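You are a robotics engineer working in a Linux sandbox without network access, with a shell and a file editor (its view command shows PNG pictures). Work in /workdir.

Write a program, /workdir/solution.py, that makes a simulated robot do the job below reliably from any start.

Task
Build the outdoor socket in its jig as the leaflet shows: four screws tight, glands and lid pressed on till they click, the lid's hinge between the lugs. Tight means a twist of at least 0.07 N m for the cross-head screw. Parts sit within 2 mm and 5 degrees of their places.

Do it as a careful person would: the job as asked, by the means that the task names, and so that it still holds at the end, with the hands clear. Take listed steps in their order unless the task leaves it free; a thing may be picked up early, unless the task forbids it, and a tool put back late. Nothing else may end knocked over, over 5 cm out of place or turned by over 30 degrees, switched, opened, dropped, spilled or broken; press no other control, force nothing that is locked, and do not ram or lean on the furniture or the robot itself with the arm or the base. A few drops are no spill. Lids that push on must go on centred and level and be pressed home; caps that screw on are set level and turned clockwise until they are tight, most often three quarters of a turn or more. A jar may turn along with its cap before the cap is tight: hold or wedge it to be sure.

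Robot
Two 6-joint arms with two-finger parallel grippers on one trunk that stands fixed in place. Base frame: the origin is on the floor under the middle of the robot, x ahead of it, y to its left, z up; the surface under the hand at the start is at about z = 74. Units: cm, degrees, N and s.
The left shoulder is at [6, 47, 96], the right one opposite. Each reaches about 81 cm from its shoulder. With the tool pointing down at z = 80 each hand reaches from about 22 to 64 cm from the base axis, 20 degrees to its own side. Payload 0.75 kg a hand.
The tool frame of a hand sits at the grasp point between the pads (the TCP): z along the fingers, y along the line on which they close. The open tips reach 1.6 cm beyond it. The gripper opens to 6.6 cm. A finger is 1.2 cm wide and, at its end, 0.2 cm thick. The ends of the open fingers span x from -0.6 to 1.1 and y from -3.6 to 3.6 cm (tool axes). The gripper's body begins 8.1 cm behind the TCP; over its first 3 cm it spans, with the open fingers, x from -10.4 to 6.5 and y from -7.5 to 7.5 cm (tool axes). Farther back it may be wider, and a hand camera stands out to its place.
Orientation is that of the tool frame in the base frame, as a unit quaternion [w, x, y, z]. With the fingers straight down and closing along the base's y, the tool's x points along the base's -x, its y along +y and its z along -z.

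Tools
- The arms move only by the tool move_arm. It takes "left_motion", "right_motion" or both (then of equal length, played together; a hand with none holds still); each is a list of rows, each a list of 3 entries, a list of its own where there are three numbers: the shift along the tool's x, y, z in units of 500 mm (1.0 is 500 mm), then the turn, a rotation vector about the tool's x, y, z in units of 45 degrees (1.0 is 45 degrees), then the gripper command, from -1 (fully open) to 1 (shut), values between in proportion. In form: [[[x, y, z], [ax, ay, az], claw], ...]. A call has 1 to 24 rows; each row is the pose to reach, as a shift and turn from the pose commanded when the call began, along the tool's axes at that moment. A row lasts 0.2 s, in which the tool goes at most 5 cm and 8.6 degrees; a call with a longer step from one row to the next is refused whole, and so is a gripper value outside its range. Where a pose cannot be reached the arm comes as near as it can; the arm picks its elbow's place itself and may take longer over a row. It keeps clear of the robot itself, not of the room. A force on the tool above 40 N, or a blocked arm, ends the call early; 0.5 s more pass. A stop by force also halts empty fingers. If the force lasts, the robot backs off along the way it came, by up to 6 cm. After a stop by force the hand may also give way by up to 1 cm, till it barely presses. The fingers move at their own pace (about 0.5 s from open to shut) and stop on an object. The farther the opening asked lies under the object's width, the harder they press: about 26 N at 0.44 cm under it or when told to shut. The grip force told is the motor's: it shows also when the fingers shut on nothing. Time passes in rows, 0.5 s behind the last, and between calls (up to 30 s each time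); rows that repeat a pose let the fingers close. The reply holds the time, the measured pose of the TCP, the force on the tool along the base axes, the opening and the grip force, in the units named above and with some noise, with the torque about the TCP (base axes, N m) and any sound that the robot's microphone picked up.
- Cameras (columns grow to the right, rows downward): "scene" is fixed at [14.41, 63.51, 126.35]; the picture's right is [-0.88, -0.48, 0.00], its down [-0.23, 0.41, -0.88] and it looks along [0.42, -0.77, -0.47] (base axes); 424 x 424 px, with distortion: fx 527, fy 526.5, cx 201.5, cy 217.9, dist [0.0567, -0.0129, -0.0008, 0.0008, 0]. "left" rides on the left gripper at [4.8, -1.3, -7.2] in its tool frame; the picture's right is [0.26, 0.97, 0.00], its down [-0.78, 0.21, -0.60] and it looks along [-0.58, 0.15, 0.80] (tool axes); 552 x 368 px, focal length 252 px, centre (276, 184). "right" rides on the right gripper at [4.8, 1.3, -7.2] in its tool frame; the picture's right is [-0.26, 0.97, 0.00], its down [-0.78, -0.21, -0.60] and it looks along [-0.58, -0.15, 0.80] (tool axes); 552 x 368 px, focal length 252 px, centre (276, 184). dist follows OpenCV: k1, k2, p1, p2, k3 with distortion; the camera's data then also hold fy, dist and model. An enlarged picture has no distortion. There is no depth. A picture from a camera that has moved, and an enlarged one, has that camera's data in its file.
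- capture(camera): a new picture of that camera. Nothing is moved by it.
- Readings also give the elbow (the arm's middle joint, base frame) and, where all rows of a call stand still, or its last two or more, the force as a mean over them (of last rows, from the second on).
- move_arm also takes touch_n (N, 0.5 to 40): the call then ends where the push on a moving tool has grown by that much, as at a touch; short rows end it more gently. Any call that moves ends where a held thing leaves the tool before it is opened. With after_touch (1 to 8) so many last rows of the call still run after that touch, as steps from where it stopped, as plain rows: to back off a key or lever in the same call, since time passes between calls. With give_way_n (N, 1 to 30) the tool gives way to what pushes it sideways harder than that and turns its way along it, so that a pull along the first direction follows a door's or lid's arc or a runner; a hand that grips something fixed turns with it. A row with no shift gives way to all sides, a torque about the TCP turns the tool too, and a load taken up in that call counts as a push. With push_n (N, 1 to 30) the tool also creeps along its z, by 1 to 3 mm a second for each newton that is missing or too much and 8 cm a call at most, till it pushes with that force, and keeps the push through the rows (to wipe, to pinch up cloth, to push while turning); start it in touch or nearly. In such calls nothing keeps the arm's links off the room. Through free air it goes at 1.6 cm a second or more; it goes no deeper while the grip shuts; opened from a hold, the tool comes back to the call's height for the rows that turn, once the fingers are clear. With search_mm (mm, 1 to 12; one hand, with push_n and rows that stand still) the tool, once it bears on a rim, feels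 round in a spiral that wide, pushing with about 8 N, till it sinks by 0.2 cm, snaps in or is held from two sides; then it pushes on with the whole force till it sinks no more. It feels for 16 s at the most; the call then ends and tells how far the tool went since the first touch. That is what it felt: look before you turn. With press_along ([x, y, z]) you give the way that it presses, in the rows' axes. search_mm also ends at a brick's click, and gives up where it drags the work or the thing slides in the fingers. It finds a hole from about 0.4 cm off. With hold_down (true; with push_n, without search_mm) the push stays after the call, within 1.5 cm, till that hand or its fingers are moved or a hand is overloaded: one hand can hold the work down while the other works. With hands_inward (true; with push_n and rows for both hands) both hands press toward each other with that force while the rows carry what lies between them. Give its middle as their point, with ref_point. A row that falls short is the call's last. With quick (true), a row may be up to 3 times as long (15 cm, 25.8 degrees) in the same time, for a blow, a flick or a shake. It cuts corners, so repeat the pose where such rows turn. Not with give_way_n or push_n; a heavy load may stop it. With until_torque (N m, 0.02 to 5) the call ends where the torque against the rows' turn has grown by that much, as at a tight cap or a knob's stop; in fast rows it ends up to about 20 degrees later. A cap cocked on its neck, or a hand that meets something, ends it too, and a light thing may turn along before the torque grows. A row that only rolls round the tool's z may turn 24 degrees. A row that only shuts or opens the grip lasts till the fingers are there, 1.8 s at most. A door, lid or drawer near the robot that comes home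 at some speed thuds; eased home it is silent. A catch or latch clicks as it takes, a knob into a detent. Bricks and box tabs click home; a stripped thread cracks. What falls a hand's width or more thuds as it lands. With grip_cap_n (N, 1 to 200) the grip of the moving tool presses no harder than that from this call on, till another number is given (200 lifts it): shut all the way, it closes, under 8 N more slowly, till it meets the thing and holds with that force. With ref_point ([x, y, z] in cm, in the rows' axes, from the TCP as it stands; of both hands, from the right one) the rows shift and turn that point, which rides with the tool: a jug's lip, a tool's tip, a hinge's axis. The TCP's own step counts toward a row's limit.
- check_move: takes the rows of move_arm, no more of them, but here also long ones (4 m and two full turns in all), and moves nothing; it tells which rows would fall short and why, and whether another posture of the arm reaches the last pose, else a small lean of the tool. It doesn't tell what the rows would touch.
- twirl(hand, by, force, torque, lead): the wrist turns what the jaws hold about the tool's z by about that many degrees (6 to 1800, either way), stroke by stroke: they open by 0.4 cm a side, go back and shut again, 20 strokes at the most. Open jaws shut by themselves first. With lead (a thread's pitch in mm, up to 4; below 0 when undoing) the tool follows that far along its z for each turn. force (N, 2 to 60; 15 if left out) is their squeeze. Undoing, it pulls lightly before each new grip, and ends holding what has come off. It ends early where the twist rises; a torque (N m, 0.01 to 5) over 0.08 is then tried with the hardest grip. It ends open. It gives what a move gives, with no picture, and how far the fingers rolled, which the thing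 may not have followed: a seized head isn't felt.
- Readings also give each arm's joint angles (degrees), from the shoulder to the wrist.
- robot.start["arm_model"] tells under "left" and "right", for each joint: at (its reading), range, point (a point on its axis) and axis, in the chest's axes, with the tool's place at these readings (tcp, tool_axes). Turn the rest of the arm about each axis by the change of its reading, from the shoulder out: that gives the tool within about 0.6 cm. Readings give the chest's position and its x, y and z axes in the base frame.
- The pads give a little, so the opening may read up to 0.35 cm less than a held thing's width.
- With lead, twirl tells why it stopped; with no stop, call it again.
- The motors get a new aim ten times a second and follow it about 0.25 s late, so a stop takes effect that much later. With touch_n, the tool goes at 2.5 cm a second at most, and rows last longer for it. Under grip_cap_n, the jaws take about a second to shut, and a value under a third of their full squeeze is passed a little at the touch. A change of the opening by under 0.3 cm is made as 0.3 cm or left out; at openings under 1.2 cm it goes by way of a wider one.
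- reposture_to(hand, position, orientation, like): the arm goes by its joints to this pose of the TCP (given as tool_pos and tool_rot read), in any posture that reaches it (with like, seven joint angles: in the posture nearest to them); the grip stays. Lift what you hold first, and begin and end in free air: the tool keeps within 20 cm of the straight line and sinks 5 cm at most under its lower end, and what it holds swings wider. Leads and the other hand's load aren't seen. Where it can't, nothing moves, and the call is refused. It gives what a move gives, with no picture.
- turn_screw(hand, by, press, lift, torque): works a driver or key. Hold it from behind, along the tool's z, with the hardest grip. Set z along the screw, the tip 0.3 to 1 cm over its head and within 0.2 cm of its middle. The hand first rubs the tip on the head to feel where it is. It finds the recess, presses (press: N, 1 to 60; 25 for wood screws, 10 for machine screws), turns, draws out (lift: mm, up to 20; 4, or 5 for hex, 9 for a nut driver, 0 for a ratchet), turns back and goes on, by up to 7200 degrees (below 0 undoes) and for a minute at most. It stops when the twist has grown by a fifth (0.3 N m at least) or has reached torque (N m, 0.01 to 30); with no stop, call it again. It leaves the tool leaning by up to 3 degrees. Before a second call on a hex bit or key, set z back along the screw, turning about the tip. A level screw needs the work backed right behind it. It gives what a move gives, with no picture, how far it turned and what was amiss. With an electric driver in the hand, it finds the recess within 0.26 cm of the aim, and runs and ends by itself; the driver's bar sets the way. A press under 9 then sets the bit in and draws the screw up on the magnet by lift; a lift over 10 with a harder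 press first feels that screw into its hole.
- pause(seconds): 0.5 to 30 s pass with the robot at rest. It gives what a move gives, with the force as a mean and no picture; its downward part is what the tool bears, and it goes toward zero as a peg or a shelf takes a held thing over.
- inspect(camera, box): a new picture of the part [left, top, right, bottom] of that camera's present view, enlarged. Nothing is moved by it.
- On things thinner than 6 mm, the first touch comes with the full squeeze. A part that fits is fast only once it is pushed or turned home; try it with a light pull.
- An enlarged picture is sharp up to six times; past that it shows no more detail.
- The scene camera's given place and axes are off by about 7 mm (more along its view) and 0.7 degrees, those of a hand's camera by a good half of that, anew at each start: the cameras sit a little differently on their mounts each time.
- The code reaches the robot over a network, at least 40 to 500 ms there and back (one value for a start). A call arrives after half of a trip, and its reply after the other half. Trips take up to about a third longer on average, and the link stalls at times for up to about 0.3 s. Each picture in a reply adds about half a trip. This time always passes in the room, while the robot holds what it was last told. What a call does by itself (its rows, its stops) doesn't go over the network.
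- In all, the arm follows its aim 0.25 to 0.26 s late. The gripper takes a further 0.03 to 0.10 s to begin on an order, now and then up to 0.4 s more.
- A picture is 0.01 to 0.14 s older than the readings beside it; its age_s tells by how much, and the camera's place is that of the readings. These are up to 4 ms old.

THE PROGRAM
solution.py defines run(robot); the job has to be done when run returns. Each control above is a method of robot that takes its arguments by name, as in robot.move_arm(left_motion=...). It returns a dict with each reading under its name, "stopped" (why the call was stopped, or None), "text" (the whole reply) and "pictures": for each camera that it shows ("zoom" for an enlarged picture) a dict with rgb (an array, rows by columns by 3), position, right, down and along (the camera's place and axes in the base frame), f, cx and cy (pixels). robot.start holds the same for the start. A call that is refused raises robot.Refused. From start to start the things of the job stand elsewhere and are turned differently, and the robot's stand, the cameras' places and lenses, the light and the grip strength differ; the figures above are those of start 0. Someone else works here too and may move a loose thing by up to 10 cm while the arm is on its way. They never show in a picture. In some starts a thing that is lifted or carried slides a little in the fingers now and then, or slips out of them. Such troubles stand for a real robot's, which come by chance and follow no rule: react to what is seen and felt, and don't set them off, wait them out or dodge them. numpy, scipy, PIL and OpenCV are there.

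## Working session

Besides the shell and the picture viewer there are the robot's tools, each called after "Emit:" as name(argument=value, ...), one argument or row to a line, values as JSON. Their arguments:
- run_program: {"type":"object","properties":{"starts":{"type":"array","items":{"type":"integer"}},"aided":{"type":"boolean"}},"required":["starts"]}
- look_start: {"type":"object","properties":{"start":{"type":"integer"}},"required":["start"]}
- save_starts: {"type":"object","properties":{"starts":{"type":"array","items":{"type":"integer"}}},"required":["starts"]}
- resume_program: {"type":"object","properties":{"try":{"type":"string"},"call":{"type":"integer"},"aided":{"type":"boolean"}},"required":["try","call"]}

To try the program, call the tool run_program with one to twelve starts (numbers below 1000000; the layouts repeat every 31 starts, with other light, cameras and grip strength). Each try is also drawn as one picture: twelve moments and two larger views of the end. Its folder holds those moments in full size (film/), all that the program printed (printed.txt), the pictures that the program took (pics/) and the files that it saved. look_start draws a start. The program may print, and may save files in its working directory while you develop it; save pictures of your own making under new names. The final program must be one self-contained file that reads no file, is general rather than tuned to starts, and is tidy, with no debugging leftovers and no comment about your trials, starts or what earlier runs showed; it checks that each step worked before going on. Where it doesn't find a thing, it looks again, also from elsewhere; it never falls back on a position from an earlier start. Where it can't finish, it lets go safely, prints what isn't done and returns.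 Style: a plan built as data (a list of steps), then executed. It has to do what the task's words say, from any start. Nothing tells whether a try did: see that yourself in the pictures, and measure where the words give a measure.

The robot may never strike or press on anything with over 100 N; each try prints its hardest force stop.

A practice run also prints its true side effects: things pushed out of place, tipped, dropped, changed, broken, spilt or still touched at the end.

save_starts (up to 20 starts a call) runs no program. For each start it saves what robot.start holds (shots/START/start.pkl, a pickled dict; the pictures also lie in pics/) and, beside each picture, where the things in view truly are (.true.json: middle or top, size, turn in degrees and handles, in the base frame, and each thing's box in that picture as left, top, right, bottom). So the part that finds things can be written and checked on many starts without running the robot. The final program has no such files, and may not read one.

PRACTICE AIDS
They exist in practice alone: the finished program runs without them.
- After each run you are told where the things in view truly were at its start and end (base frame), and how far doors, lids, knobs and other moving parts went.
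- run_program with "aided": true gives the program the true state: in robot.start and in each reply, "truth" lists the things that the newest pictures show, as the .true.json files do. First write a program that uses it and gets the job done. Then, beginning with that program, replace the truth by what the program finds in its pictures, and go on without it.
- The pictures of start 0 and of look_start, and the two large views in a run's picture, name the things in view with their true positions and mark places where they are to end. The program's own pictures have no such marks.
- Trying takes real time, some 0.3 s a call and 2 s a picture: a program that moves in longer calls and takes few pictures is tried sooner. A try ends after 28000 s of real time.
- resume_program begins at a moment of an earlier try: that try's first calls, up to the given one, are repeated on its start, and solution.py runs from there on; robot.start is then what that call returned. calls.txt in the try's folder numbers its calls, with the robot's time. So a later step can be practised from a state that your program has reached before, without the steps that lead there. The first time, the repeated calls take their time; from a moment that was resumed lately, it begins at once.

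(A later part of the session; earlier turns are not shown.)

```bash
cd /workdir; cat src/60_cell.py src/70_eyes.py
```

```text
# ---------------------------------------------------------------- the bench

class Thing:
    """Something on the bench.  `height` is that of its origin where it is first found.

    It looks the same again after a turn by `period`; 0 stands for any turn.
    """

    def __init__(self, name, shape, height, colour=None, period=360):
        self.name, self.shape, self.height = name, shape, height
        self.colour, self.period = colour, period
        self.radius = norm(shape.points - shape.centre, axis=1).max()
        self.T = None
        self.fixed, self.pad = False, 0.0
        self.hold([])
        spots = np.vstack([np.linspace(s.a, s.b, 9).reshape(-1, 3) for s in shape.solids])
        self.spots = spots[np.unique((spots / min(1.5, self.radius / 2)).round(), axis=0, return_index=True)[1]]

    @property
    def middle(self):
        return apply(self.T, self.shape.centre)

    def hold(self, pairs):
        """Notes the things that come with this one, each with its place; it is known by their looks too."""
        self.holds = pairs
        self.look = Shape(self.shape.solids + [s.moved(place) for t, place in pairs for s in t.shape.solids],
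                          self.shape.marks + [m.moved(place) for t, place in pairs for m in t.shape.marks])

    def put(self, T):
        """Notes where the thing lies, and with it all that comes with it."""
        self.T = T
        for thing, place in self.holds:
            thing.T = None if T is None else T @ place


class Grip:
    """A way to hold a part: the fingers' ends meet it at height z, `ahead` and `aside` of its axis.

    The fingers come with `opening`.  At the seat they let go with `loose`, from `drop` above it.
    """

    def __init__(self, width, opening, z, heading, lean, flipped, ahead, aside, cost):
        R = pointing(heading, lean) @ rot(Z * 180 * flipped)
        self.T = pose(rot(Z * heading) @ (ahead, aside, z) - R @ TIP, R)
        self.width, self.opening, self.lean, self.flipped = width, opening, lean, flipped
        self.loose, self.drop = opening, 0.0
        self.cost = cost + lean / 60 + 0.12 * ahead


def grips(width, opening, z, headings, leans, aheads=(0,), asides=(0,), plain=0.0, cost=0.0):
    """All of these grips.  `plain` is the further cost of a hand whose camera is on the robot's side."""
    return [Grip(width, opening, z, heading, lean, flipped, ahead, aside, cost + (not flipped) * plain)
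            for heading in headings for lean in leans for flipped in (True, False) for ahead in aheads
            for aside in asides if ahead <= lean / 10]


def past(solids, ways):
    """The grips whose fingers keep off these solids of the part while they shut."""
    shape = Shape(solids)
    return [g for g in ways if all(shape.distance(apply(g.T, hand_cloud(opening, 1)[:, :3])).min() > 0.3
                                   for opening in (g.width, (g.width + g.opening) / 2, g.opening))]


class Part(Thing):
    """A part of the socket.  `seat` is its place in the jig; it comes there along its axis from `lift` away."""

    def __init__(self, name, shape, height, colour, period, seat, lift, ways, squeeze=200, gap=0.15):
        super().__init__(name, shape, height, colour, period)
        self.seat, self.lift, self.grips, self.squeeze, self.gap = seat, lift, ways, squeeze, gap
        self.round = shape is GLAND

    def alike(self, T):
        """The poses that are as good as T."""
        return [T @ turned(Z * a) for a in np.arange(0, 360, 7.5 if self.round else self.period)]

    def ease(self, play, drops=(0.0,)):
        """Has the fingers open by no more than `play` at the seat, and stop where they still keep off the box."""
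        for grip in self.grips:
            grip.loose = grip.width + play
            cloud = apply(grip.T, np.vstack([hand_cloud(w, 1)[:, :3] for w in (grip.width, grip.loose)]))
            grip.drop = next((d for d in drops if BOX.distance(apply(self.seat, cloud + Z * d)).min() > 0.12), drops[-1])


@functools.lru_cache(maxsize=32)
def hand_cloud(opening, sign):
    """Balls (x, y, z, radius) that cover the gripper, in the tool's frame."""
    balls = []
    for back in np.r_[0:4.6:0.3, 5, 5.8, 7]:
        xs = np.linspace(max(-0.11 - 0.36 * back, -2.8), 0.86 + 0.205 * back + 0.8 * (back > 4.6), 3)
        ys = np.linspace(min(0.1 * back, 0.6), min(0.23 + 0.432 * back, 2.7), 2 + (back > 1.5))
        balls += [(x, s * (opening / 2 + y), 1.6 - back, 0) for x in xs for s in (-1, 1) for y in ys]
    balls += [(x, y, z, 0.8) for x in (-1.6, 2.4) for y in np.linspace(-7, 7, 11) for z in (-7.4, -8.8)]
    balls += [(x, y, z, 1.0) for x, z in ((-6, -8.9), (-7.9, -8.9), (-9.7, -8.9), (-10.6, -10.6), (-10, -12.8), (-7, -12.8))
              for y in (-2, 0, 2)]
    balls += [(-1, 0, z, 4.2) for z in (-11.5, -14.5, -17.5, -20)] + [(5, 1.3 * sign, -7.7, 2.0)]
    return np.array(balls)


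class Bench:
    """The two arms among the things, and how they get about without touching any."""

    def __init__(self, robot):
        self.robot = robot
        self.left, self.right = self.arms = Arm(robot, 'left'), Arm(robot, 'right')
        leans, sides = (0, 8, 15, 22, 29, 36, 44, 52), (0, 90, 180, 270)
        around = range(0, 360, 10)
        self.jig = Thing('jig', JIG, PLATE, 'dark', 90)
        self.stand = Thing('stand', STAND, TABLE + 1.3, 'brown')
        self.driver = Thing('electric driver', DRIVER, TABLE + 0.6, 'blue')
        self.driver.pad = 0.3
        self.block = Thing('tool block', BLOCK, TABLE + 7)
        self.rest = Thing('gasket rest', REST, TABLE + 1.3)
        self.rest.pad = 0.15
        self.box = Part('box', BOX, TABLE, 'white', 180, np.eye(4), 7.2,
                        grips(6.0, OPEN, 3.9, sides, leans, (0, 0.8), plain=0.6))
        self.strip = Part('terminal strip', STRIP, TABLE, 'white', 180, pose(Z * 0.3), 6.5,
                          grips(1.6, 2.8, 1.0, (0, 180), leans, (0, 0.7, 1.1)) + grips(3.4, 4.6, 0.6, (90, 270), leans), gap=0.1)
        nut = [g for z, cost in ((0.6, 0), (0.72, 0.6), (0.84, 1.6))
               for g in grips(2.28, 3.0, z, (0,), (30, 37, 44, 51, 58, 64), (0.13,), cost=cost)]
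        self.glands = [Part(side + ' gland', GLAND, TABLE + 1.3, 'white', 60, pose((0, 3 * s, GLAND_HEIGHT), rot(X * -90 * s)),
                            2.2, nut, gap=0.05) for side, s in (('right', -1), ('left', 1))]
        self.gasket = Part('gasket', GASKET, TABLE + 1.3, 'dark', 90, pose(Z * BOX_HEIGHT), 2.5,
                           grips(0.42, 1.5, -0.15, sides, leans, asides=(-2.8, 2.8), plain=0.3), 10)
        self.insert = Part('insert', INSERT, TABLE + 2.9, 'blue', 360, pose(Z * (BOX_HEIGHT + 0.2)), 4.8,
                           past(INSERT.solids[3:], grips(4.62, 5.8, 0.75, around, leans, plain=0.3)))
        self.lid = Part('lid', LID, TABLE, 'blue', 360, pose(Z * (BOX_HEIGHT + 0.7)), 3.0,
                        past(LID.solids[1:], grips(5.3, OPEN, 0.35, around, leans, plain=0.3)), gap=0.0)
        self.strip.ease(0.25, np.arange(0, 4, 0.1))
        self.gasket.ease(1.0, np.arange(0.2, 1, 0.05))
        for gland in self.glands:
            gland.ease(0.35)
        self.screws = [Thing('screw %d' % (k + 1), SCREW, TABLE + 2.2, None, 0) for k in range(4)]
        self.stand.hold([(t, pose(p)) for t, p in zip(self.glands + self.screws, GLAND_PLACES + SCREW_PLACES)])
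        self.driver.hold([(self.block, pose(Z * 6.4))])
        self.gasket.hold([(self.rest, np.eye(4))])
        self.things = [self.jig, self.stand, self.driver, self.box, self.insert, self.lid, self.gasket, self.strip,
                       *self.glands, *self.screws, self.block, self.rest]

    def other(self, arm):
        return self.left if arm is self.right else self.right

    def placed(self, *but):
        """The things that are known to lie somewhere."""
        return [t for t in self.things if t.T is not None and t not in but and all(t is not arm.held for arm in self.arms)]

    @staticmethod
    def balls(arm, q, opening, carried=True):
        T = arm.tool(q)
        elbow, wrist = arm.links(q)[1][2:4] + arm.shift
        cloud = hand_cloud(round(opening, 1), arm.sign)
        parts = [np.c_[apply(T, cloud[:, :3]), cloud[:, 3]], np.c_[np.linspace(wrist, elbow, 7)[1:], np.full(6, 4.5)]]
        if carried and arm.held:
            parts.append(np.c_[apply(T @ arm.grip, arm.held.spots), np.full(len(arm.held.spots), 0.3)])
        return np.vstack(parts)

    @staticmethod
    def room(balls, obstacles, tips=True):
        """The least gap between the balls and the table, the back of the bench or an obstacle."""
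        P, r = balls[:, :3], balls[:, 3]
        low = P[:, 2] - TABLE - r + (not tips) * (r == 0) * 5
        gap = min(low.min(), (BACK + 0.3 * (P[:, 2] - TABLE) - P[:, 0] - r).min(), 5.0)
        for thing in obstacles:
            near = norm(P - thing.middle, axis=1) < thing.radius + thing.pad + r + max(gap, 0)
            if near.any():
                gap = min(gap, (thing.shape.distance(apply(inv(thing.T), P[near])) - r[near]).min() - thing.pad)
        return gap

    def crowding(self, arm, path, margin, limit):
        """By how much the arm comes nearer to anything than `margin` (less at both ends); counted up to `limit`."""
        obstacles = self.placed()
        other = self.other(arm)
        theirs = cKDTree(self.balls(other, other.q, other.width)[:, :3])

        def gap(q):
            balls = self.balls(arm, q, arm.width)
            return min(self.room(balls, obstacles), (theirs.query(balls[::4, :3])[0] - balls[::4, 3]).min() - 6)

        ends = [(q, gap(q)) for q in (path[0], path[-1])]
        worst = 0.0
        for q in path[1:-1:3] + path[2:-1:3] + path[3:-1:3]:
            worst = max(worst, min([margin] + [g - 0.25 + 0.08 * np.abs(q - end).max() for end, g in ends]) - gap(q))
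            if worst > limit:
                break
        return worst

    @staticmethod
    def leg(start, end):
        """Joint angles from one posture to another.  The forearm does not roll while the wrist is nearly straight."""
        count = int(np.abs((end - start) * (1, 1, 0.7, 0.4, 0.4, 0.3)).max() / 1.6) + 1
        path = np.linspace(start, end, count + 1)[1:]
        share = np.cumsum(np.clip(np.abs(path[:, 4]) - 12, 0.01, 12))
        path[:, 3::2] = start[3::2] + np.outer(share / share[-1], (end - start)[3::2])
        return list(path)

    def paths(self, arm, goal, margin):
        """Paths of joint angles to a posture: those with room to spare, and after them the least narrow ones."""
        narrow, limit = [], 0.5
        for route in self.routes(arm, goal):
            if any(q is None for q in route):
                continue
            path = [arm.q]
            for q in route:
                path += self.leg(path[-1], q)
            lack = self.crowding(arm, path, margin, limit)
            if lack == 0:
                yield path
            elif lack < limit:
                narrow, limit = [path] + narrow, lack
        yield from narrow

    def exits(self, arm, q):
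        """Postures a short straight way off this one, first those that have most room on the way."""
        T, obstacles, found = arm.tool(q), self.placed(), []
        for way in [-T[:3, 2], *unit(np.array([w for w in itertools.product((0, -1, 1), (0, -1, 1), (1, 0)) if any(w)]))]:
            stops = [arm.solve(pose(way * d) @ T, q) for d in (0.6, 1.2, 2.5, 4)]
            if all(p is not None and np.abs(p - q).max() < 45 for p in stops):
                gaps = [min(self.room(self.balls(arm, p, arm.width), obstacles), 2.5) for p in stops]
                found.append((np.dot(gaps, (4, 2, 1, 1)) + 0.3 * way[2], stops[-1]))
        return [p for _, p in sorted(found, key=lambda f: -f[0])] or [q]

    def routes(self, arm, goal):
        """Ways to a posture, the plainest first: each is a list of postures to pass."""
        def raised(q, reach):
            T = arm.tool(q)
            inward = unit((arm.shoulder - T[:3, 3]) * (1, 1, 0))
            return arm.solve(pose((Z * draw.uniform(0, 1) + inward * draw.uniform(0, 0.7)) * reach) @ T, q)

        yield [goal]
        ends, draw = [self.exits(arm, q) for q in (arm.q, goal)], np.random.default_rng(0)
        yield [ends[0][0], ends[1][0], goal]
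        for k in range(400):
            first, last = (exits[min(draw.geometric(0.5), len(exits)) - 1] for exits in ends)
            middle = [raised(q, min(4 + k / 3, 22)) for q in (first, last)]
            if k > 50 and k % 2:
                via = (first + last) / 2 + draw.normal(size=6) * (15, 15, 15, 35, 25, 35) - (0, 18, 0, 0, 0, 0)
                middle.insert(1, np.clip(via, JOINT_LOW + 5, JOINT_HIGH - 5))
            yield [first, *middle, last, goal]

    def travel(self, arm, T, margin=2.0):
        """Takes the hand to a pose or a posture through free air."""
        goal = arm.solve(T) if T.ndim == 2 else T
        if goal is None:
            raise Trouble('the %s arm does not reach where it should' % arm.side)
        other = self.other(arm)
        if norm(other.T[:3, 3] - arm.tool(goal)[:3, 3]) < 32 and not other.held:
            self.park(other)
        for path in itertools.islice(self.paths(arm, goal, margin), 9):
            if arm.allowed(path[:0:-len(path) // 20 - 1][::-1]):
                stopped = arm.follow(path[1:2] + path[2:-3:2] + path[max(len(path) - 3, 2):], rest=2)
                if stopped:
                    raise Trouble('the %s arm was stopped on its way: %s' % (arm.side, stopped))
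                return
        raise Trouble('there is no free way for the %s arm' % arm.side)

    def park(self, arm):
        T = pose((28, -30 * arm.sign, 106), pointing(20 * arm.sign, 5))
        if norm(arm.off(T)) > 4:
            self.travel(arm, T)

# ---------------------------------------------------------------- looking

# Where a hand goes to look over the bench: side, TCP, heading and lean.
LOOKOUTS = [('right', (33, -12, 105), 0, 0), ('right', (36, -27, 106), 0, 0), ('left', (33, 12, 105), 0, 0),
            ('left', (38, 25, 104), 0, 0), ('right', (42, -8, 103), 10, 8), ('left', (46, 12, 103), -10, 8),
            ('right', (26, -14, 106), 0, -10), ('left', (25, 20, 106), 0, -10), ('left', (34, 4, 102), -30, 10),
            ('right', (34, -4, 102), 35, 10), ('right', (32, -24, 105), -25, 5), ('left', (34, 26, 104), 25, 5)]
SURE = 0.62      # share of its outline that a thing must show


def colour_masks(rgb, table):
    """Which pixels are blue, white, dark or brown beside the table's wood."""
    c = np.log(rgb + 8)
    c -= np.median(c[table], 0)
    cool, light, green = c[..., 2] - c[..., 0], c[..., 1], c[..., 2] - c[..., 1]
    blue = (cool > 1.0) & (green > 0.55)
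    return {'blue': blue, 'white': (cool > 0.22) & (light > -0.55) & ~blue,
            'dark': (cool > 0) & (light < -0.55) & ~blue,
            'brown': (light < -0.5) & (c[..., 0] - light > 0.03) & (cool < 0.45)}


class Eyes(Bench):
    """Finds the things in the pictures of the hands' cameras."""

    def __init__(self, robot):
        super().__init__(robot)
        for arm in self.arms:
            arm.lens = Picture(robot.start['pictures'][arm.side])
            arm.camera = inv(arm.reading) @ arm.lens.T
            self.calibrate(arm, arm.lens)

    @staticmethod
    def calibrate(arm, pic):
        """Finds how the camera sits on the hand from the outline of the fingers."""
        fit = refine(pic, make_fingers(arm.width), inv(arm.camera), prior=spread(0.6, 1.0, 0.8, 1.0),
                     widths=(12, 8, 4, 2, 1, 0.8), spacing=2)
        if fit.score > 0.5:
            arm.camera = inv(fit.T)

    def snap(self, arm, points=None, margin=0.5):
        """A new picture, enlarged on these points."""
        box = np.r_[0, 0, arm.lens.size]
        if points is not None:
            C = apply(inv(arm.T @ arm.camera), points)
            u = np.clip(arm.lens.pixels(C), 0, arm.lens.size)
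            half = (u.max(0) - u.min(0)) / 2 + margin * arm.lens.f / max(C[:, 2].mean(), 3)
            half = np.clip((half / arm.lens.size).max(), 1 / 12, 0.5) * arm.lens.size
            middle = np.clip((u.max(0) + u.min(0)) / 2, half, arm.lens.size - half)
            box = np.r_[middle - half, middle + half]
        return Picture(self.robot.inspect(camera=arm.side, box=[int(round(v)) for v in box])['pictures']['zoom'])

    def around(self, arm, thing, T):
        """The shapes that may hide a thing at T or lie behind it, in the camera's frame."""
        view = inv(arm.T @ arm.camera)
        shapes = [(make_fingers(round(arm.width, 2)), inv(arm.camera))]
        sight = apply(view @ T, thing.shape.centre)
        things = [(t, t.T) for t in self.placed(*(t for t, _ in thing.holds))]
        for t, place in things + [(a.held, a.T @ a.grip) for a in self.arms if a.held]:
            centre = apply(view @ place, t.shape.centre)
            spans = np.degrees(t.radius / norm(centre) + thing.radius / norm(sight))
            if t is not thing and angle_between(centre, sight) < 1.2 * spans:
                shapes.append((t.shape, view @ place))
        return shapes

    def match(self, arm, pic, thing, guesses, reach, prior):
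        """The pose within `reach` of one of the guesses that suits the picture best, in the camera's frame."""
        view = inv(arm.T @ arm.camera)
        scale = pic.f / max(apply(view @ guesses[0], thing.shape.centre)[2], 3)
        grain = float(np.clip(0.03 * thing.radius * scale, 1, 6))
        fine = max(0.028 * scale, 1.2)
        others = self.around(arm, thing, guesses[0])
        starts = [(view @ T, view @ T) for T in guesses]
        width = max(0.6 * reach * scale, 2)
        if width > 2.5 * grain or len(guesses) > 3:
            starts = sweep(pic, thing.look, [T for T, _ in starts], reach * scale, others, grain, keep=3)
            width = 2.2 * grain
        widths = np.geomspace(width, max(0.6 * grain, 1), 3)
        fits = [(refine(pic, thing.look, T, others, prior, mean, widths), mean) for T, mean in starts]
        if not fits:
            return Fit(view @ guesses[0])
        best, mean = max(fits, key=lambda f: f[0].score * f[0].count / (f[0].count + 15))
        best = refine(pic, thing.look, best.T, others, prior, mean, (max(0.35 * grain, fine), fine), spacing=3)
        if len(guesses) > 1 and best.score > 0.4:
            quarters = [best.T @ turned(Z * a) for a in range(0, thing.period, 90)]
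            best = max([refine(pic, thing.look, T, others, prior, T, (2 * fine, fine), 3) for T in quarters],
                       key=lambda f: f.evidence, default=best)
        whole = pic.pixels(apply(best.T, thing.spots))
        hidden = cast(others, pic.rays(whole))[0] < apply(best.T, thing.shape.centre)[2] - thing.radius
        best.shown = np.mean(pic.holds(whole) & ~hidden)
        return best

    @staticmethod
    def anchor(arm, thing, fit, height=None):
        """Corrects the hand's pose by a thing that lies level at a known height, and a loose thing's pose by it."""
        seen = arm.T @ arm.camera @ fit.T
        arm.sighted = arm.q
        if thing.fixed:
            error = thing.T[:3, :3] @ seen[:3, :3].T
            arm.tilt = (error if thing.period else swing(seen[:3, 2], thing.T[:3, 2])) @ arm.tilt
            arm.shift += thing.T[:3, 3] - (arm.T @ arm.camera @ fit.T)[:3, 3]
        else:
            arm.tilt = swing(seen[:3, 2], Z) @ arm.tilt
            arm.shift[2] += (thing.T[2, 3] if height is None else height) - (arm.T @ arm.camera @ fit.T)[2, 3]
            thing.put(levelled(arm.T @ arm.camera @ fit.T))

    def locate(self, arm, thing, slack=0.0, turn=0.0, sure=SURE):
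        """Looks at a thing that should lie within `slack` cm and `turn` degrees of where it is thought to."""
        cm, degrees = arm.doubt()
        reach = 2 * cm + slack + np.radians(degrees) * norm(thing.middle - arm.T[:3, 3])
        pic = self.snap(arm, apply(thing.T, thing.look.points), reach + 0.2)
        yaws = np.arange(-(turn // 8), turn // 8 + 1) * 8 if thing.period else [0]
        prior = spread(reach / 2, reach / 2, degrees, degrees + turn / 2)
        fit = self.match(arm, pic, thing, [thing.T @ turned(Z * a) for a in yaws], reach, prior)
        found = fit.score > sure and fit.count > 40
        if found:
            self.anchor(arm, thing, fit)
        return found

    def regard(self, arm, slack=0.1, turn=1.0):
        """Looks how the part lies in the fingers."""
        thing = arm.held
        for reach, degrees in ((2 * slack, turn), (0.8, 10)):
            T = arm.T @ arm.grip
            pic = self.snap(arm, apply(T, thing.shape.points), reach + 0.2)
            fit = self.match(arm, pic, thing, [T], reach, spread(reach / 2, reach / 2, degrees, degrees))
            if fit.score > SURE - 0.1 and fit.count > 40:
                arm.grip = arm.camera @ fit.T
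                return True
        return False

    def spots(self, arm, pic, thing):
        """Places on the bench where the picture has a patch of the thing's colour and size."""
        view, cell = inv(arm.T @ arm.camera), 0.5
        grid = np.stack(np.meshgrid(np.arange(20, BACK, cell), np.arange(-44, 44, cell), indexing='ij'), -1)

        def pixels(z):
            return pic.pixels(apply(view, np.dstack([grid, np.full(grid.shape[:2], z)])))

        rays = pic.rays(np.mgrid[2:pic.size[1]:4, 2:pic.size[0]:4].reshape(2, -1).T[:, ::-1])
        hidden = cast([(make_fingers(round(arm.width, 2)), inv(arm.camera))] +
                      [(t.shape, view @ t.T) for t in self.placed(thing) if t.colour], rays)[2] >= 0
        hidden = cv2.dilate(hidden.reshape((pic.size[1] + 1) // 4, -1).astype(np.uint8), np.ones((3, 3)))
        hidden = cv2.resize(hidden, tuple(pic.size), interpolation=cv2.INTER_NEAREST) > 0
        u = pixels(TABLE)
        u = u[pic.holds(u)].astype(int)
        u = u[~hidden[u[:, 1], u[:, 0]]]
        if len(u) < 50:
            return []
        mask = colour_masks(pic.smooth, (u[:, 1], u[:, 0]))[thing.colour] & ~hidden
        body = thing.shape.solids[0].points
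        u = pixels(thing.height + body[:, 2].mean()).astype(np.float32)
        top = cv2.remap(mask.astype(np.float32), u[..., 0], u[..., 1], cv2.INTER_LINEAR)
        size = np.sqrt(np.prod(np.ptp(body[:, :2], axis=0))) / cell
        top = cv2.morphologyEx(top, cv2.MORPH_CLOSE, np.ones((int(min(size, 10)) | 1,) * 2), borderValue=0)
        patch = cv2.GaussianBlur(top, (0, 0), 0.35 * size) - 0.8 * cv2.GaussianBlur(top, (0, 0), 0.9 * size)
        found = []
        while len(found) < 5 and patch.max() > 0.09:
            place = grid[np.unravel_index(patch.argmax(), patch.shape)]
            patch[norm(grid - place, axis=2) < max(size * cell, 3)] = 0
            found.append(flat(*place, thing.height))
        return found

    @staticmethod
    def spun(thing, T, step):
        """The pose T turned about its own axis in all the ways that look different."""
        return [T @ turned(Z * a) for a in np.arange(0, thing.period or 1, step)]

    def likely(self, arm, pic, thing):
        """Poses at which a wide picture may show the thing, the best first."""
        fits = [self.match(arm, pic, thing, self.spun(thing, T, 12), 1 + 0.4 * thing.radius, spread(3, 1.5, 3, 10))
                for T in self.spots(arm, pic, thing)]
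        fits = sorted((f for f in fits if f.shown > 0.6 and f.score > 0.4), key=lambda f: -f.score)
        return [arm.T @ arm.camera @ f.T for f in fits[:2]]

    def discover(self, arm, pic, thing):
        """Looks for a thing in a wide picture, and makes sure of it in an enlarged one."""
        for T in self.likely(arm, pic, thing):
            close = self.snap(arm, apply(T, thing.shape.points), 1.2)
            fit = self.match(arm, close, thing, self.spun(thing, T, 10), 1.0, spread(3, 3, 1 + arm.doubt()[1], 10))
            seen = arm.T @ arm.camera @ fit.T
            upright = angle_between(seen[:3, 2], Z) < 10 and abs(seen[2, 3] - thing.height) < 3.5
            if fit.score > SURE and fit.shown > 0.6 and upright:
                fit.T = fit.T @ turned(Z * (wrap(yaw_of(seen), thing.period) - yaw_of(seen)))
                self.anchor(arm, thing, fit, thing.height)
                return True
        return False

    def search(self, things, lookouts=LOOKOUTS):
        """Looks over the bench from one place after another till all of these things are found."""
        for side, position, heading, lean in lookouts:
            if all(t.T is not None for t in things):
                return
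            arm = getattr(self, side)
            self.travel(arm, pose(position, pointing(heading, lean)))
            pic = self.snap(arm)
            if self.jig.fixed and self.in_view(arm, self.jig):
                self.locate(arm, self.jig, sure=0.55)
            for thing in things:
                if thing.T is None and self.discover(arm, pic, thing) and thing is self.jig:
                    self.square_up(arm)
        lost = [t.name for t in things if t.T is None]
        if lost:
            raise Trouble('could not find the ' + ', the '.join(lost))

    def square_up(self, arm):
        """Takes the jig, which is bolted square to the bench, as the measure of all directions."""
        turn = rot(Z * -wrap(yaw_of(self.jig.T), 90))
        arm.tilt = turn @ arm.tilt
        self.jig.T = pose(arm.T[:3, 3] + turn @ (self.jig.T - arm.T)[:3, 3])
        self.jig.fixed = True

    @staticmethod
    def in_view(arm, thing):
        C = apply(inv(arm.T @ arm.camera), thing.middle)
        return C[2] > 5 and arm.lens.holds(arm.lens.pixels(C), 0)
```

```bash
cd /workdir; cat src/80_hands.py src/83_driver.py src/85_job.py
```

```text
# ---------------------------------------------------------------- picking up and setting down

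RELAYS = [(x, y) for x in (29, 32, 35, 38, 41, 44) for y in range(-18, 19, 3)]


class Hands(Eyes):
    """Picks parts up, and passes them from hand to hand or from grip to grip by way of the table."""

    def risk(self, arm, part, grip, T, obstacles, seated=False):
        """How awkward it is for an arm to hold a part at T, coming down its axis; inf if it cannot."""
        drop, lift, opening = (grip.drop, part.lift, grip.loose) if seated else (0, 3.0, grip.opening)
        q = arm.solve(T @ pose(Z * drop) @ grip.T, spare=2)
        above = None if q is None else arm.solve(T @ pose(Z * lift) @ grip.T, q, spare=2)
        if above is None or np.abs(above - q).max() > 45:
            return np.inf
        balls = np.vstack([self.balls(arm, p, opening, False) for p in (q, above)])
        tips, body = (self.room(balls[which], obstacles, False) for which in (balls[:, 3] == 0, balls[:, 3] > 0))
        if tips < part.gap or body < 0:
            return np.inf
        cramp = min(np.min(np.minimum(p - JOINT_LOW, JOINT_HIGH - p) / (1, 1, 2, 2, 1, 2)) for p in (q, above))
        straight = min(abs(q[4]), abs(above[4]))
        near = 0.3 / (min(tips, 2) - part.gap + 0.2) + 1 / (min(body, 2.5) + 0.3) - 0.35
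        return near + 3 / min(cramp, 15) + max(20 - straight, 0) / 10 + 2 * drop ** 2

    def choices(self, part, poses, seated=False):
        """Each (risk, arm, grip, pose) with which the part can be held in one of these poses, the best first."""
        obstacles = self.placed(part)
        found = [(self.risk(arm, part, grip, T, obstacles, seated) + grip.cost / 2, arm, grip, T)
                 for arm in self.arms for T in poses for grip in part.grips]
        return sorted((f for f in found if f[0] < np.inf), key=lambda f: f[0])

    def relays(self, part):
        """Free places on the table that both hands reach."""
        def space(place):
            ball = np.array([[*place, TABLE + 5, 0]])
            return min([6.0] + [t.shape.distance(apply(inv(t.T), ball[:, :3] - Z * h))[0] - part.radius
                                for t in self.placed(part) for h in (4.5, 2)])

        def rank(place):
            far = max(norm(arm.shoulder[:2] - place) for arm in self.arms)
            return max(far - 56, 0) + 2 * (6 - space(place)) + 0.05 * norm(part.T[:2, 3] - place)

        best = []
        for place in sorted(RELAYS, key=rank):
            if space(place) > 1.5 and all(norm(np.subtract(place, p)) > 5 for p in best):
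                best.append(place)
        return [flat(*place, TABLE - part.shape.low[2]) for place in best[:4]]

    def plan(self, part):
        """The next move with a part: the arm, the grip, the pose to bring it to, and whether that is its seat."""
        seats = part.alike(self.jig.T @ part.seat)
        if not part.round:
            seats = seats[:1]
        firsts = self.choices(part, part.alike(part.T))
        lasts = self.choices(part, seats, True)
        if not firsts or not lasts:
            raise Trouble('no grip will do for the ' + part.name)
        ends = {}
        for risk, arm, grip, T in lasts:
            ends.setdefault((arm, grip), (risk, T))
        plans = [(risk + ends[arm, grip][0], arm, grip, T, ends[arm, grip][1], True)
                 for risk, arm, grip, T in firsts if (arm, grip) in ends]
        best = min(plans, key=lambda p: p[0], default=(np.inf,))
        starts = {}
        for risk, arm, grip, T in firsts:
            starts.setdefault((arm, grip), (risk, T))
        obstacles = self.placed(part)

        def cheapest(options, poses, bound):
            """The best of these ways to hold the part that also works in one of the poses."""
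            found = (bound,)
            for (arm, grip), (risk, T) in options.items():
                for place in poses if risk + grip.cost / 2 + 0.35 < found[0] else ():
                    total = risk + grip.cost / 2 + self.risk(arm, part, grip, place, obstacles)
                    if total < found[0]:
                        found = (total, arm, grip, T, place)
            return found

        for place in self.relays(part):
            for yaw in np.arange(0, 1 if part.round else part.period, 15):
                poses = part.alike(place @ turned(Z * yaw))[::2 if part.round else 1]
                onward = cheapest(ends, poses, best[0] - firsts[0][0] - 0.5)
                there = cheapest(starts, poses, best[0] - onward[0] - 0.2) if len(onward) > 1 else ()
                if len(there) > 1:
                    best = (there[0] + onward[0] + 0.2, *there[1:], False)
        if len(best) == 1:
            raise Trouble('there is no way to bring the %s to its place' % part.name)
        _, arm, grip, start, goal, last = best
        grip = copy.copy(grip)
        grip.T = inv(part.T) @ start @ grip.T
        return arm, grip, goal @ inv(start) @ part.T, last

    def pick(self, arm, part, grip):
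        """Takes hold of a part and lifts it.  Gives False if it lies elsewhere than was thought."""
        def above(height):
            return part.T @ grip.T @ pose(-Z * height / math.cos(math.radians(grip.lean)))

        depth = part.shape.high[2] - apply(grip.T, TIP)[2]
        before = part.T
        hover = above(depth + 2.5)
        arm.jaws(grip.opening)
        self.travel(arm, hover if arm.solve(hover) is not None else pose(Z * 3) @ part.T @ grip.T)
        if any(held is part for held, _ in self.stand.holds) and not self.locate(arm, self.stand, 1.0, 8):
            self.stand.put(None)
            return False
        if not self.locate(arm, part, 1.0, 8):
            part.put(None)
            return False
        moved = untwist(inv(before) @ part.T)
        if norm(moved[:3]) > 2.5 or abs(moved[5]) > 20 or self.risk(arm, part, grip, part.T, self.placed(part)) == np.inf:
            return False
        for _ in range(4):
            arm.go(above(depth + 0.6), rest=2)
            if not self.locate(arm, part, 0.1):
                return False
            if norm(arm.off(above(depth + 0.6))) < 0.3:
                break
        goal = part.T @ grip.T
        rise = TABLE + 0.15 - apply(goal, hand_cloud(grip.opening, arm.sign)[:, :3])[:, 2].min()
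        if rise > 0.15:
            arm.settle(pose(Z * (rise + 0.15)) @ goal, within=0.15, depth=0.15)
            arm.feel(pose(Z * (rise - 0.15)) @ goal, -Z, 0.6, step=0.12)
        else:
            arm.settle(goal, goal[:3, 2], within=0.15, depth=0.1, tries=8)
        tool = arm.T
        arm.jaws(0, part.squeeze)
        if abs(arm.width - grip.width + 0.1) > min(0.4, grip.width / 2):
            arm.jaws(grip.opening)
            arm.go(above(depth + 2))
            return False
        arm.held, arm.grip, arm.grasped = part, inv(tool) @ part.T, arm.width
        arm.grip[1, 3] = inv(grip.T)[1, 3]
        for thing in self.things:
            thing.hold([h for h in thing.holds if thing is not part and h[0] is not part])
        arm.go(pose(Z * 3) @ arm.T, step=0.6, rest=2)
        self.regard(arm, 0.15, 2)
        return True

    def release(self, arm, opening):
        part, arm.held = arm.held, None
        part.T = arm.T @ arm.grip
        arm.jaws(opening)
        return part

    def set_down(self, arm, grip, T):
        """Sets the held part on the table."""
        part = arm.held
        self.travel(arm, pose(Z * 3) @ T @ inv(arm.grip))
        self.regard(arm)
        tool, foot = T @ inv(arm.grip), apply(arm.grip, Z * part.shape.low[2])
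        arm.go(pose(Z * 1.0) @ tool, step=0.5)
        arm.feel(tool, -Z, 1.2, foot)
        arm.push([np.zeros(3)])
        self.release(arm, grip.opening)
        part.T, part.height = levelled(part.T, T[2, 3]), T[2, 3]
        arm.go(pose(Z * 3.5) @ arm.T, rest=2)
        if not self.locate(arm, part, 0.5, 8):
            part.put(None)

    def fetch(self, part):
        """Gets a part into a hand that can seat it.  Gives that arm, the grip and the seat."""
        for _ in range(8):
            self.search([self.stand if any(held is part for held, _ in self.stand.holds) else part])
            arm, grip, goal, last = self.plan(part)
            if not self.pick(arm, part, grip):
                continue
            if last:
                return arm, grip, goal
            self.set_down(arm, grip, goal)
        raise Trouble('could not get hold of the ' + part.name)

# ---------------------------------------------------------------- the electric driver

DRIVER_GRIPS = [Grip(4.2, 6.0, z, 0, 82, True, 0.4, 0, z / 10) for z in (15.5, 17, 18.5)]


class Driving(Hands):
    """Works the electric driver.  The hand holds it from the side, so that its camera sees the bit."""

    def comfort(self, arm, poses, opening, obstacles):
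        """How much room the joints and the hand have in these tool poses; below 0 if they will not do."""
        q, least = arm.solve(poses[0]), 3.0
        for T in poses:
            q = None if q is None else arm.solve(T, q)
            if q is None:
                return -9.0
            cramp = np.min(np.minimum(q - JOINT_LOW, JOINT_HIGH - q) / (1, 1, 2, 2, 1, 2))
            least = min(least, (cramp - 2) / 4, (abs(q[4]) - 15) / 8, self.room(self.balls(arm, q, opening, False), obstacles))
        return least

    def take_driver(self):
        driver = self.driver

        def poses(grip):
            T = driver.T @ grip.T
            return [T, T @ pose(-Z * 7), pose(Z * 8.5) @ T]

        def merit(arm, grip):
            return self.comfort(arm, poses(grip), grip.opening, self.placed(driver)) - grip.cost

        self.search([driver])
        arm, grip = max(itertools.product(self.arms, DRIVER_GRIPS), key=lambda way: merit(*way))
        print(arm.side, [merit(arm, g) + g.cost for g in DRIVER_GRIPS])  # DEV
        arm.jaws(grip.opening)
        self.travel(arm, arm.solve(poses(grip)[1], arm.solve(poses(grip)[0])))
        if not self.locate(arm, driver, 1.0, 8):
            raise Trouble('the driver does not show')
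        driver.hold([])
        for back in (5, 3.2):
            arm.go(driver.T @ grip.T @ pose(-Z * back), rest=2)
            self.locate(arm, driver, 0.2)
        T = driver.T @ grip.T
        arm.settle(T, T[:3, 2], within=0.12, depth=0.12)
        tool = arm.T
        arm.jaws(0)
        arm.held, arm.grip, arm.grasped = driver, inv(tool) @ driver.T, arm.width
        arm.go(pose(Z * 8.5) @ tool, step=0.7, rest=2)
        return arm

    def stance(self, arm, tip):
        """The driver's pose with its bit at that point, turned so that the arm has most room."""
        def merit(T):
            return self.comfort(arm, [pose(Z * h) @ T @ inv(arm.grip) for h in (0, 5)], arm.width, obstacles) - abs(yaw_of(T)) / 200

        obstacles = self.placed()
        return max((flat(*tip, heading) for heading in range(-60, 91, 10)), key=merit)

# ---------------------------------------------------------------- the job

class Job(Driving):
    """The steps of the leaflet."""

    def survey(self):
        self.search(self.things[:8])

    def sight_jig(self, arm, tool):
        """Corrects the hand's pose by the jig, from a place near `tool` where the held part hides little of it."""
        def merit(T):
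            q = arm.solve(T, goal, spare=1)
            if q is None or self.room(self.balls(arm, q, arm.width), self.placed()) < 1.5:
                return -np.inf
            view = inv(T @ arm.camera)
            points = apply(view @ self.jig.T, self.jig.spots)
            shapes = [(make_fingers(round(arm.width, 2)), inv(arm.camera)), (arm.held.shape, inv(arm.camera) @ arm.grip)]
            shown = arm.lens.holds(arm.lens.pixels(points)) & (cast(shapes, points)[2] < 0)
            return min(shown.mean(), 0.6) - 0.006 * arm.apart(q, goal)

        goal = arm.line(tool, q=arm.solve(tool))[-1]
        views = [pose((x, y, z)) @ tool for x in (-8, -4, -2, 0, 2, 4) for y in (-8, -4, 0, 4, 8) for z in (0, 3)]
        for T in sorted(views, key=merit, reverse=True)[:3]:
            self.travel(arm, arm.solve(T, goal))
            if self.locate(arm, self.jig, sure=0.5):
                return
        raise Trouble('the jig does not show')

    def line_up(self, arm, seat, height, reference, within=0.08):
        """Brings the held part to rest on the axis of its seat, that far from it."""
        part, way = arm.held, -seat[:3, 2]
        for attempt in range(6):
            self.regard(arm)
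            if not self.locate(arm, reference, sure=0.45):
                raise Trouble('the %s does not show' % reference.name)
            T, point = seat @ pose(Z * height) @ inv(arm.grip), apply(arm.grip, Z * part.shape.low[2])
            off = arm.off(T, point)
            print('  line up', off.round(2), rotvec(arm.T @ inv(T)).round(1))  # DEV
            if arm.near(T, way, point, within * (1.2 + attempt / 4), 0.25) and norm(rotvec(arm.T @ inv(T))) < 1.2:
                return T, point
            arm.settle(T, way, point, within * (1 + attempt / 4))
        raise Trouble('the %s cannot be lined up' % part.name)

    def bring(self, part):
        """Fetches a part and holds it before its seat."""
        arm, grip, seat = self.fetch(part)
        tool = seat @ pose(Z * part.lift) @ inv(arm.grip)
        self.sight_jig(arm, tool)
        self.travel(arm, tool)
        return arm, grip, seat

    def leave(self, arm, grip, seat, away=4.0):
        """Lets go of a part at its seat and backs off."""
        part = self.release(arm, grip.loose)
        part.T, part.fixed = seat, True
        arm.go(pose(seat[:3, 2] * away) @ arm.T, step=0.6, rest=2)
        arm.jaws(OPEN)

    def misfit(self, arm, part, reference):
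        """How far a part is seen to lie from its seat: shift and turn in its own axes.  None if it does not show."""
        if not self.locate(arm, reference, sure=0.45):
            return None
        pic = self.snap(arm, apply(part.T, part.shape.points), 1.0)
        fit = self.match(arm, pic, part, [part.T], 0.6, spread(0.3, 0.3, 4, 4))
        return untwist(inv(part.T) @ arm.T @ arm.camera @ fit.T) if fit.score > 0.45 else None

    def press_home(self, arm, way, point, forces):
        """Pushes ever harder till there is a click."""
        T = arm.T
        for force in forces:
            arm.push([way * force * k for k in (0.7, 0.85, 1)], point, T)
            print('   press', force, arm.off(T, point).round(2), arm.force.round(1))  # DEV
            if 'snap' in arm.heard:
                break
        arm.push([way * force * k for k in (0.6, 0.3, 0)], point, arm.T)
        return 'snap' in arm.heard

    def seat_box(self):
        arm, grip, seat = self.bring(self.box)
        _, point = self.line_up(arm, seat, 5.9, self.jig, 0.1)
        arm.feel(seat @ inv(arm.grip), -Z, 0.4, point, force=5, step=0.4)
        self.leave(arm, grip, seat)
        print(self.misfit(arm, self.box, self.jig))
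        self.jig.hold([(self.box, inv(self.jig.T) @ seat)])

    def seat_strip(self):
        arm, grip, seat = self.bring(self.strip)
        self.line_up(arm, seat, 4.0, self.jig, 0.15)
        self.line_up(arm, seat, grip.drop, self.jig, 0.045)
        self.leave(arm, grip, seat, 5.0)
        print(self.misfit(arm, self.strip, self.box))

    def seat_gland(self, gland):
        arm, grip, seat = self.bring(gland)
        _, point = self.line_up(arm, seat, 1.2, self.jig, 0.06)
        way, arm.heard = -seat[:3, 2], ''
        arm.feel(seat @ inv(arm.grip), way, 0.3, point, force=5)
        print(self.press_home(arm, way, point, (10, 14, 18, 22, 26)))
        self.leave(arm, grip, seat, gland.lift)

    def seat_gasket(self):
        arm, grip, seat = self.bring(self.gasket)
        self.line_up(arm, seat, 1.3, self.jig, 0.12)
        self.line_up(arm, seat, grip.drop, self.jig, 0.06)
        self.leave(arm, grip, seat)
        print(self.misfit(arm, self.gasket, self.jig))
        self.jig.hold(self.jig.holds + [(self.gasket, inv(self.jig.T) @ seat)])

    def seat_insert(self):
        arm, grip, seat = self.bring(self.insert)
        self.line_up(arm, seat, 3.5, self.jig, 0.2)
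        _, point = self.line_up(arm, seat, 1.0, self.jig, 0.05)
        arm.feel(seat @ inv(arm.grip), -Z, 0.3, point, force=4)
        self.leave(arm, grip, seat)
        print(self.misfit(arm, self.insert, self.jig))
        self.jig.hold(self.jig.holds + [(self.insert, inv(self.jig.T) @ seat)])
```

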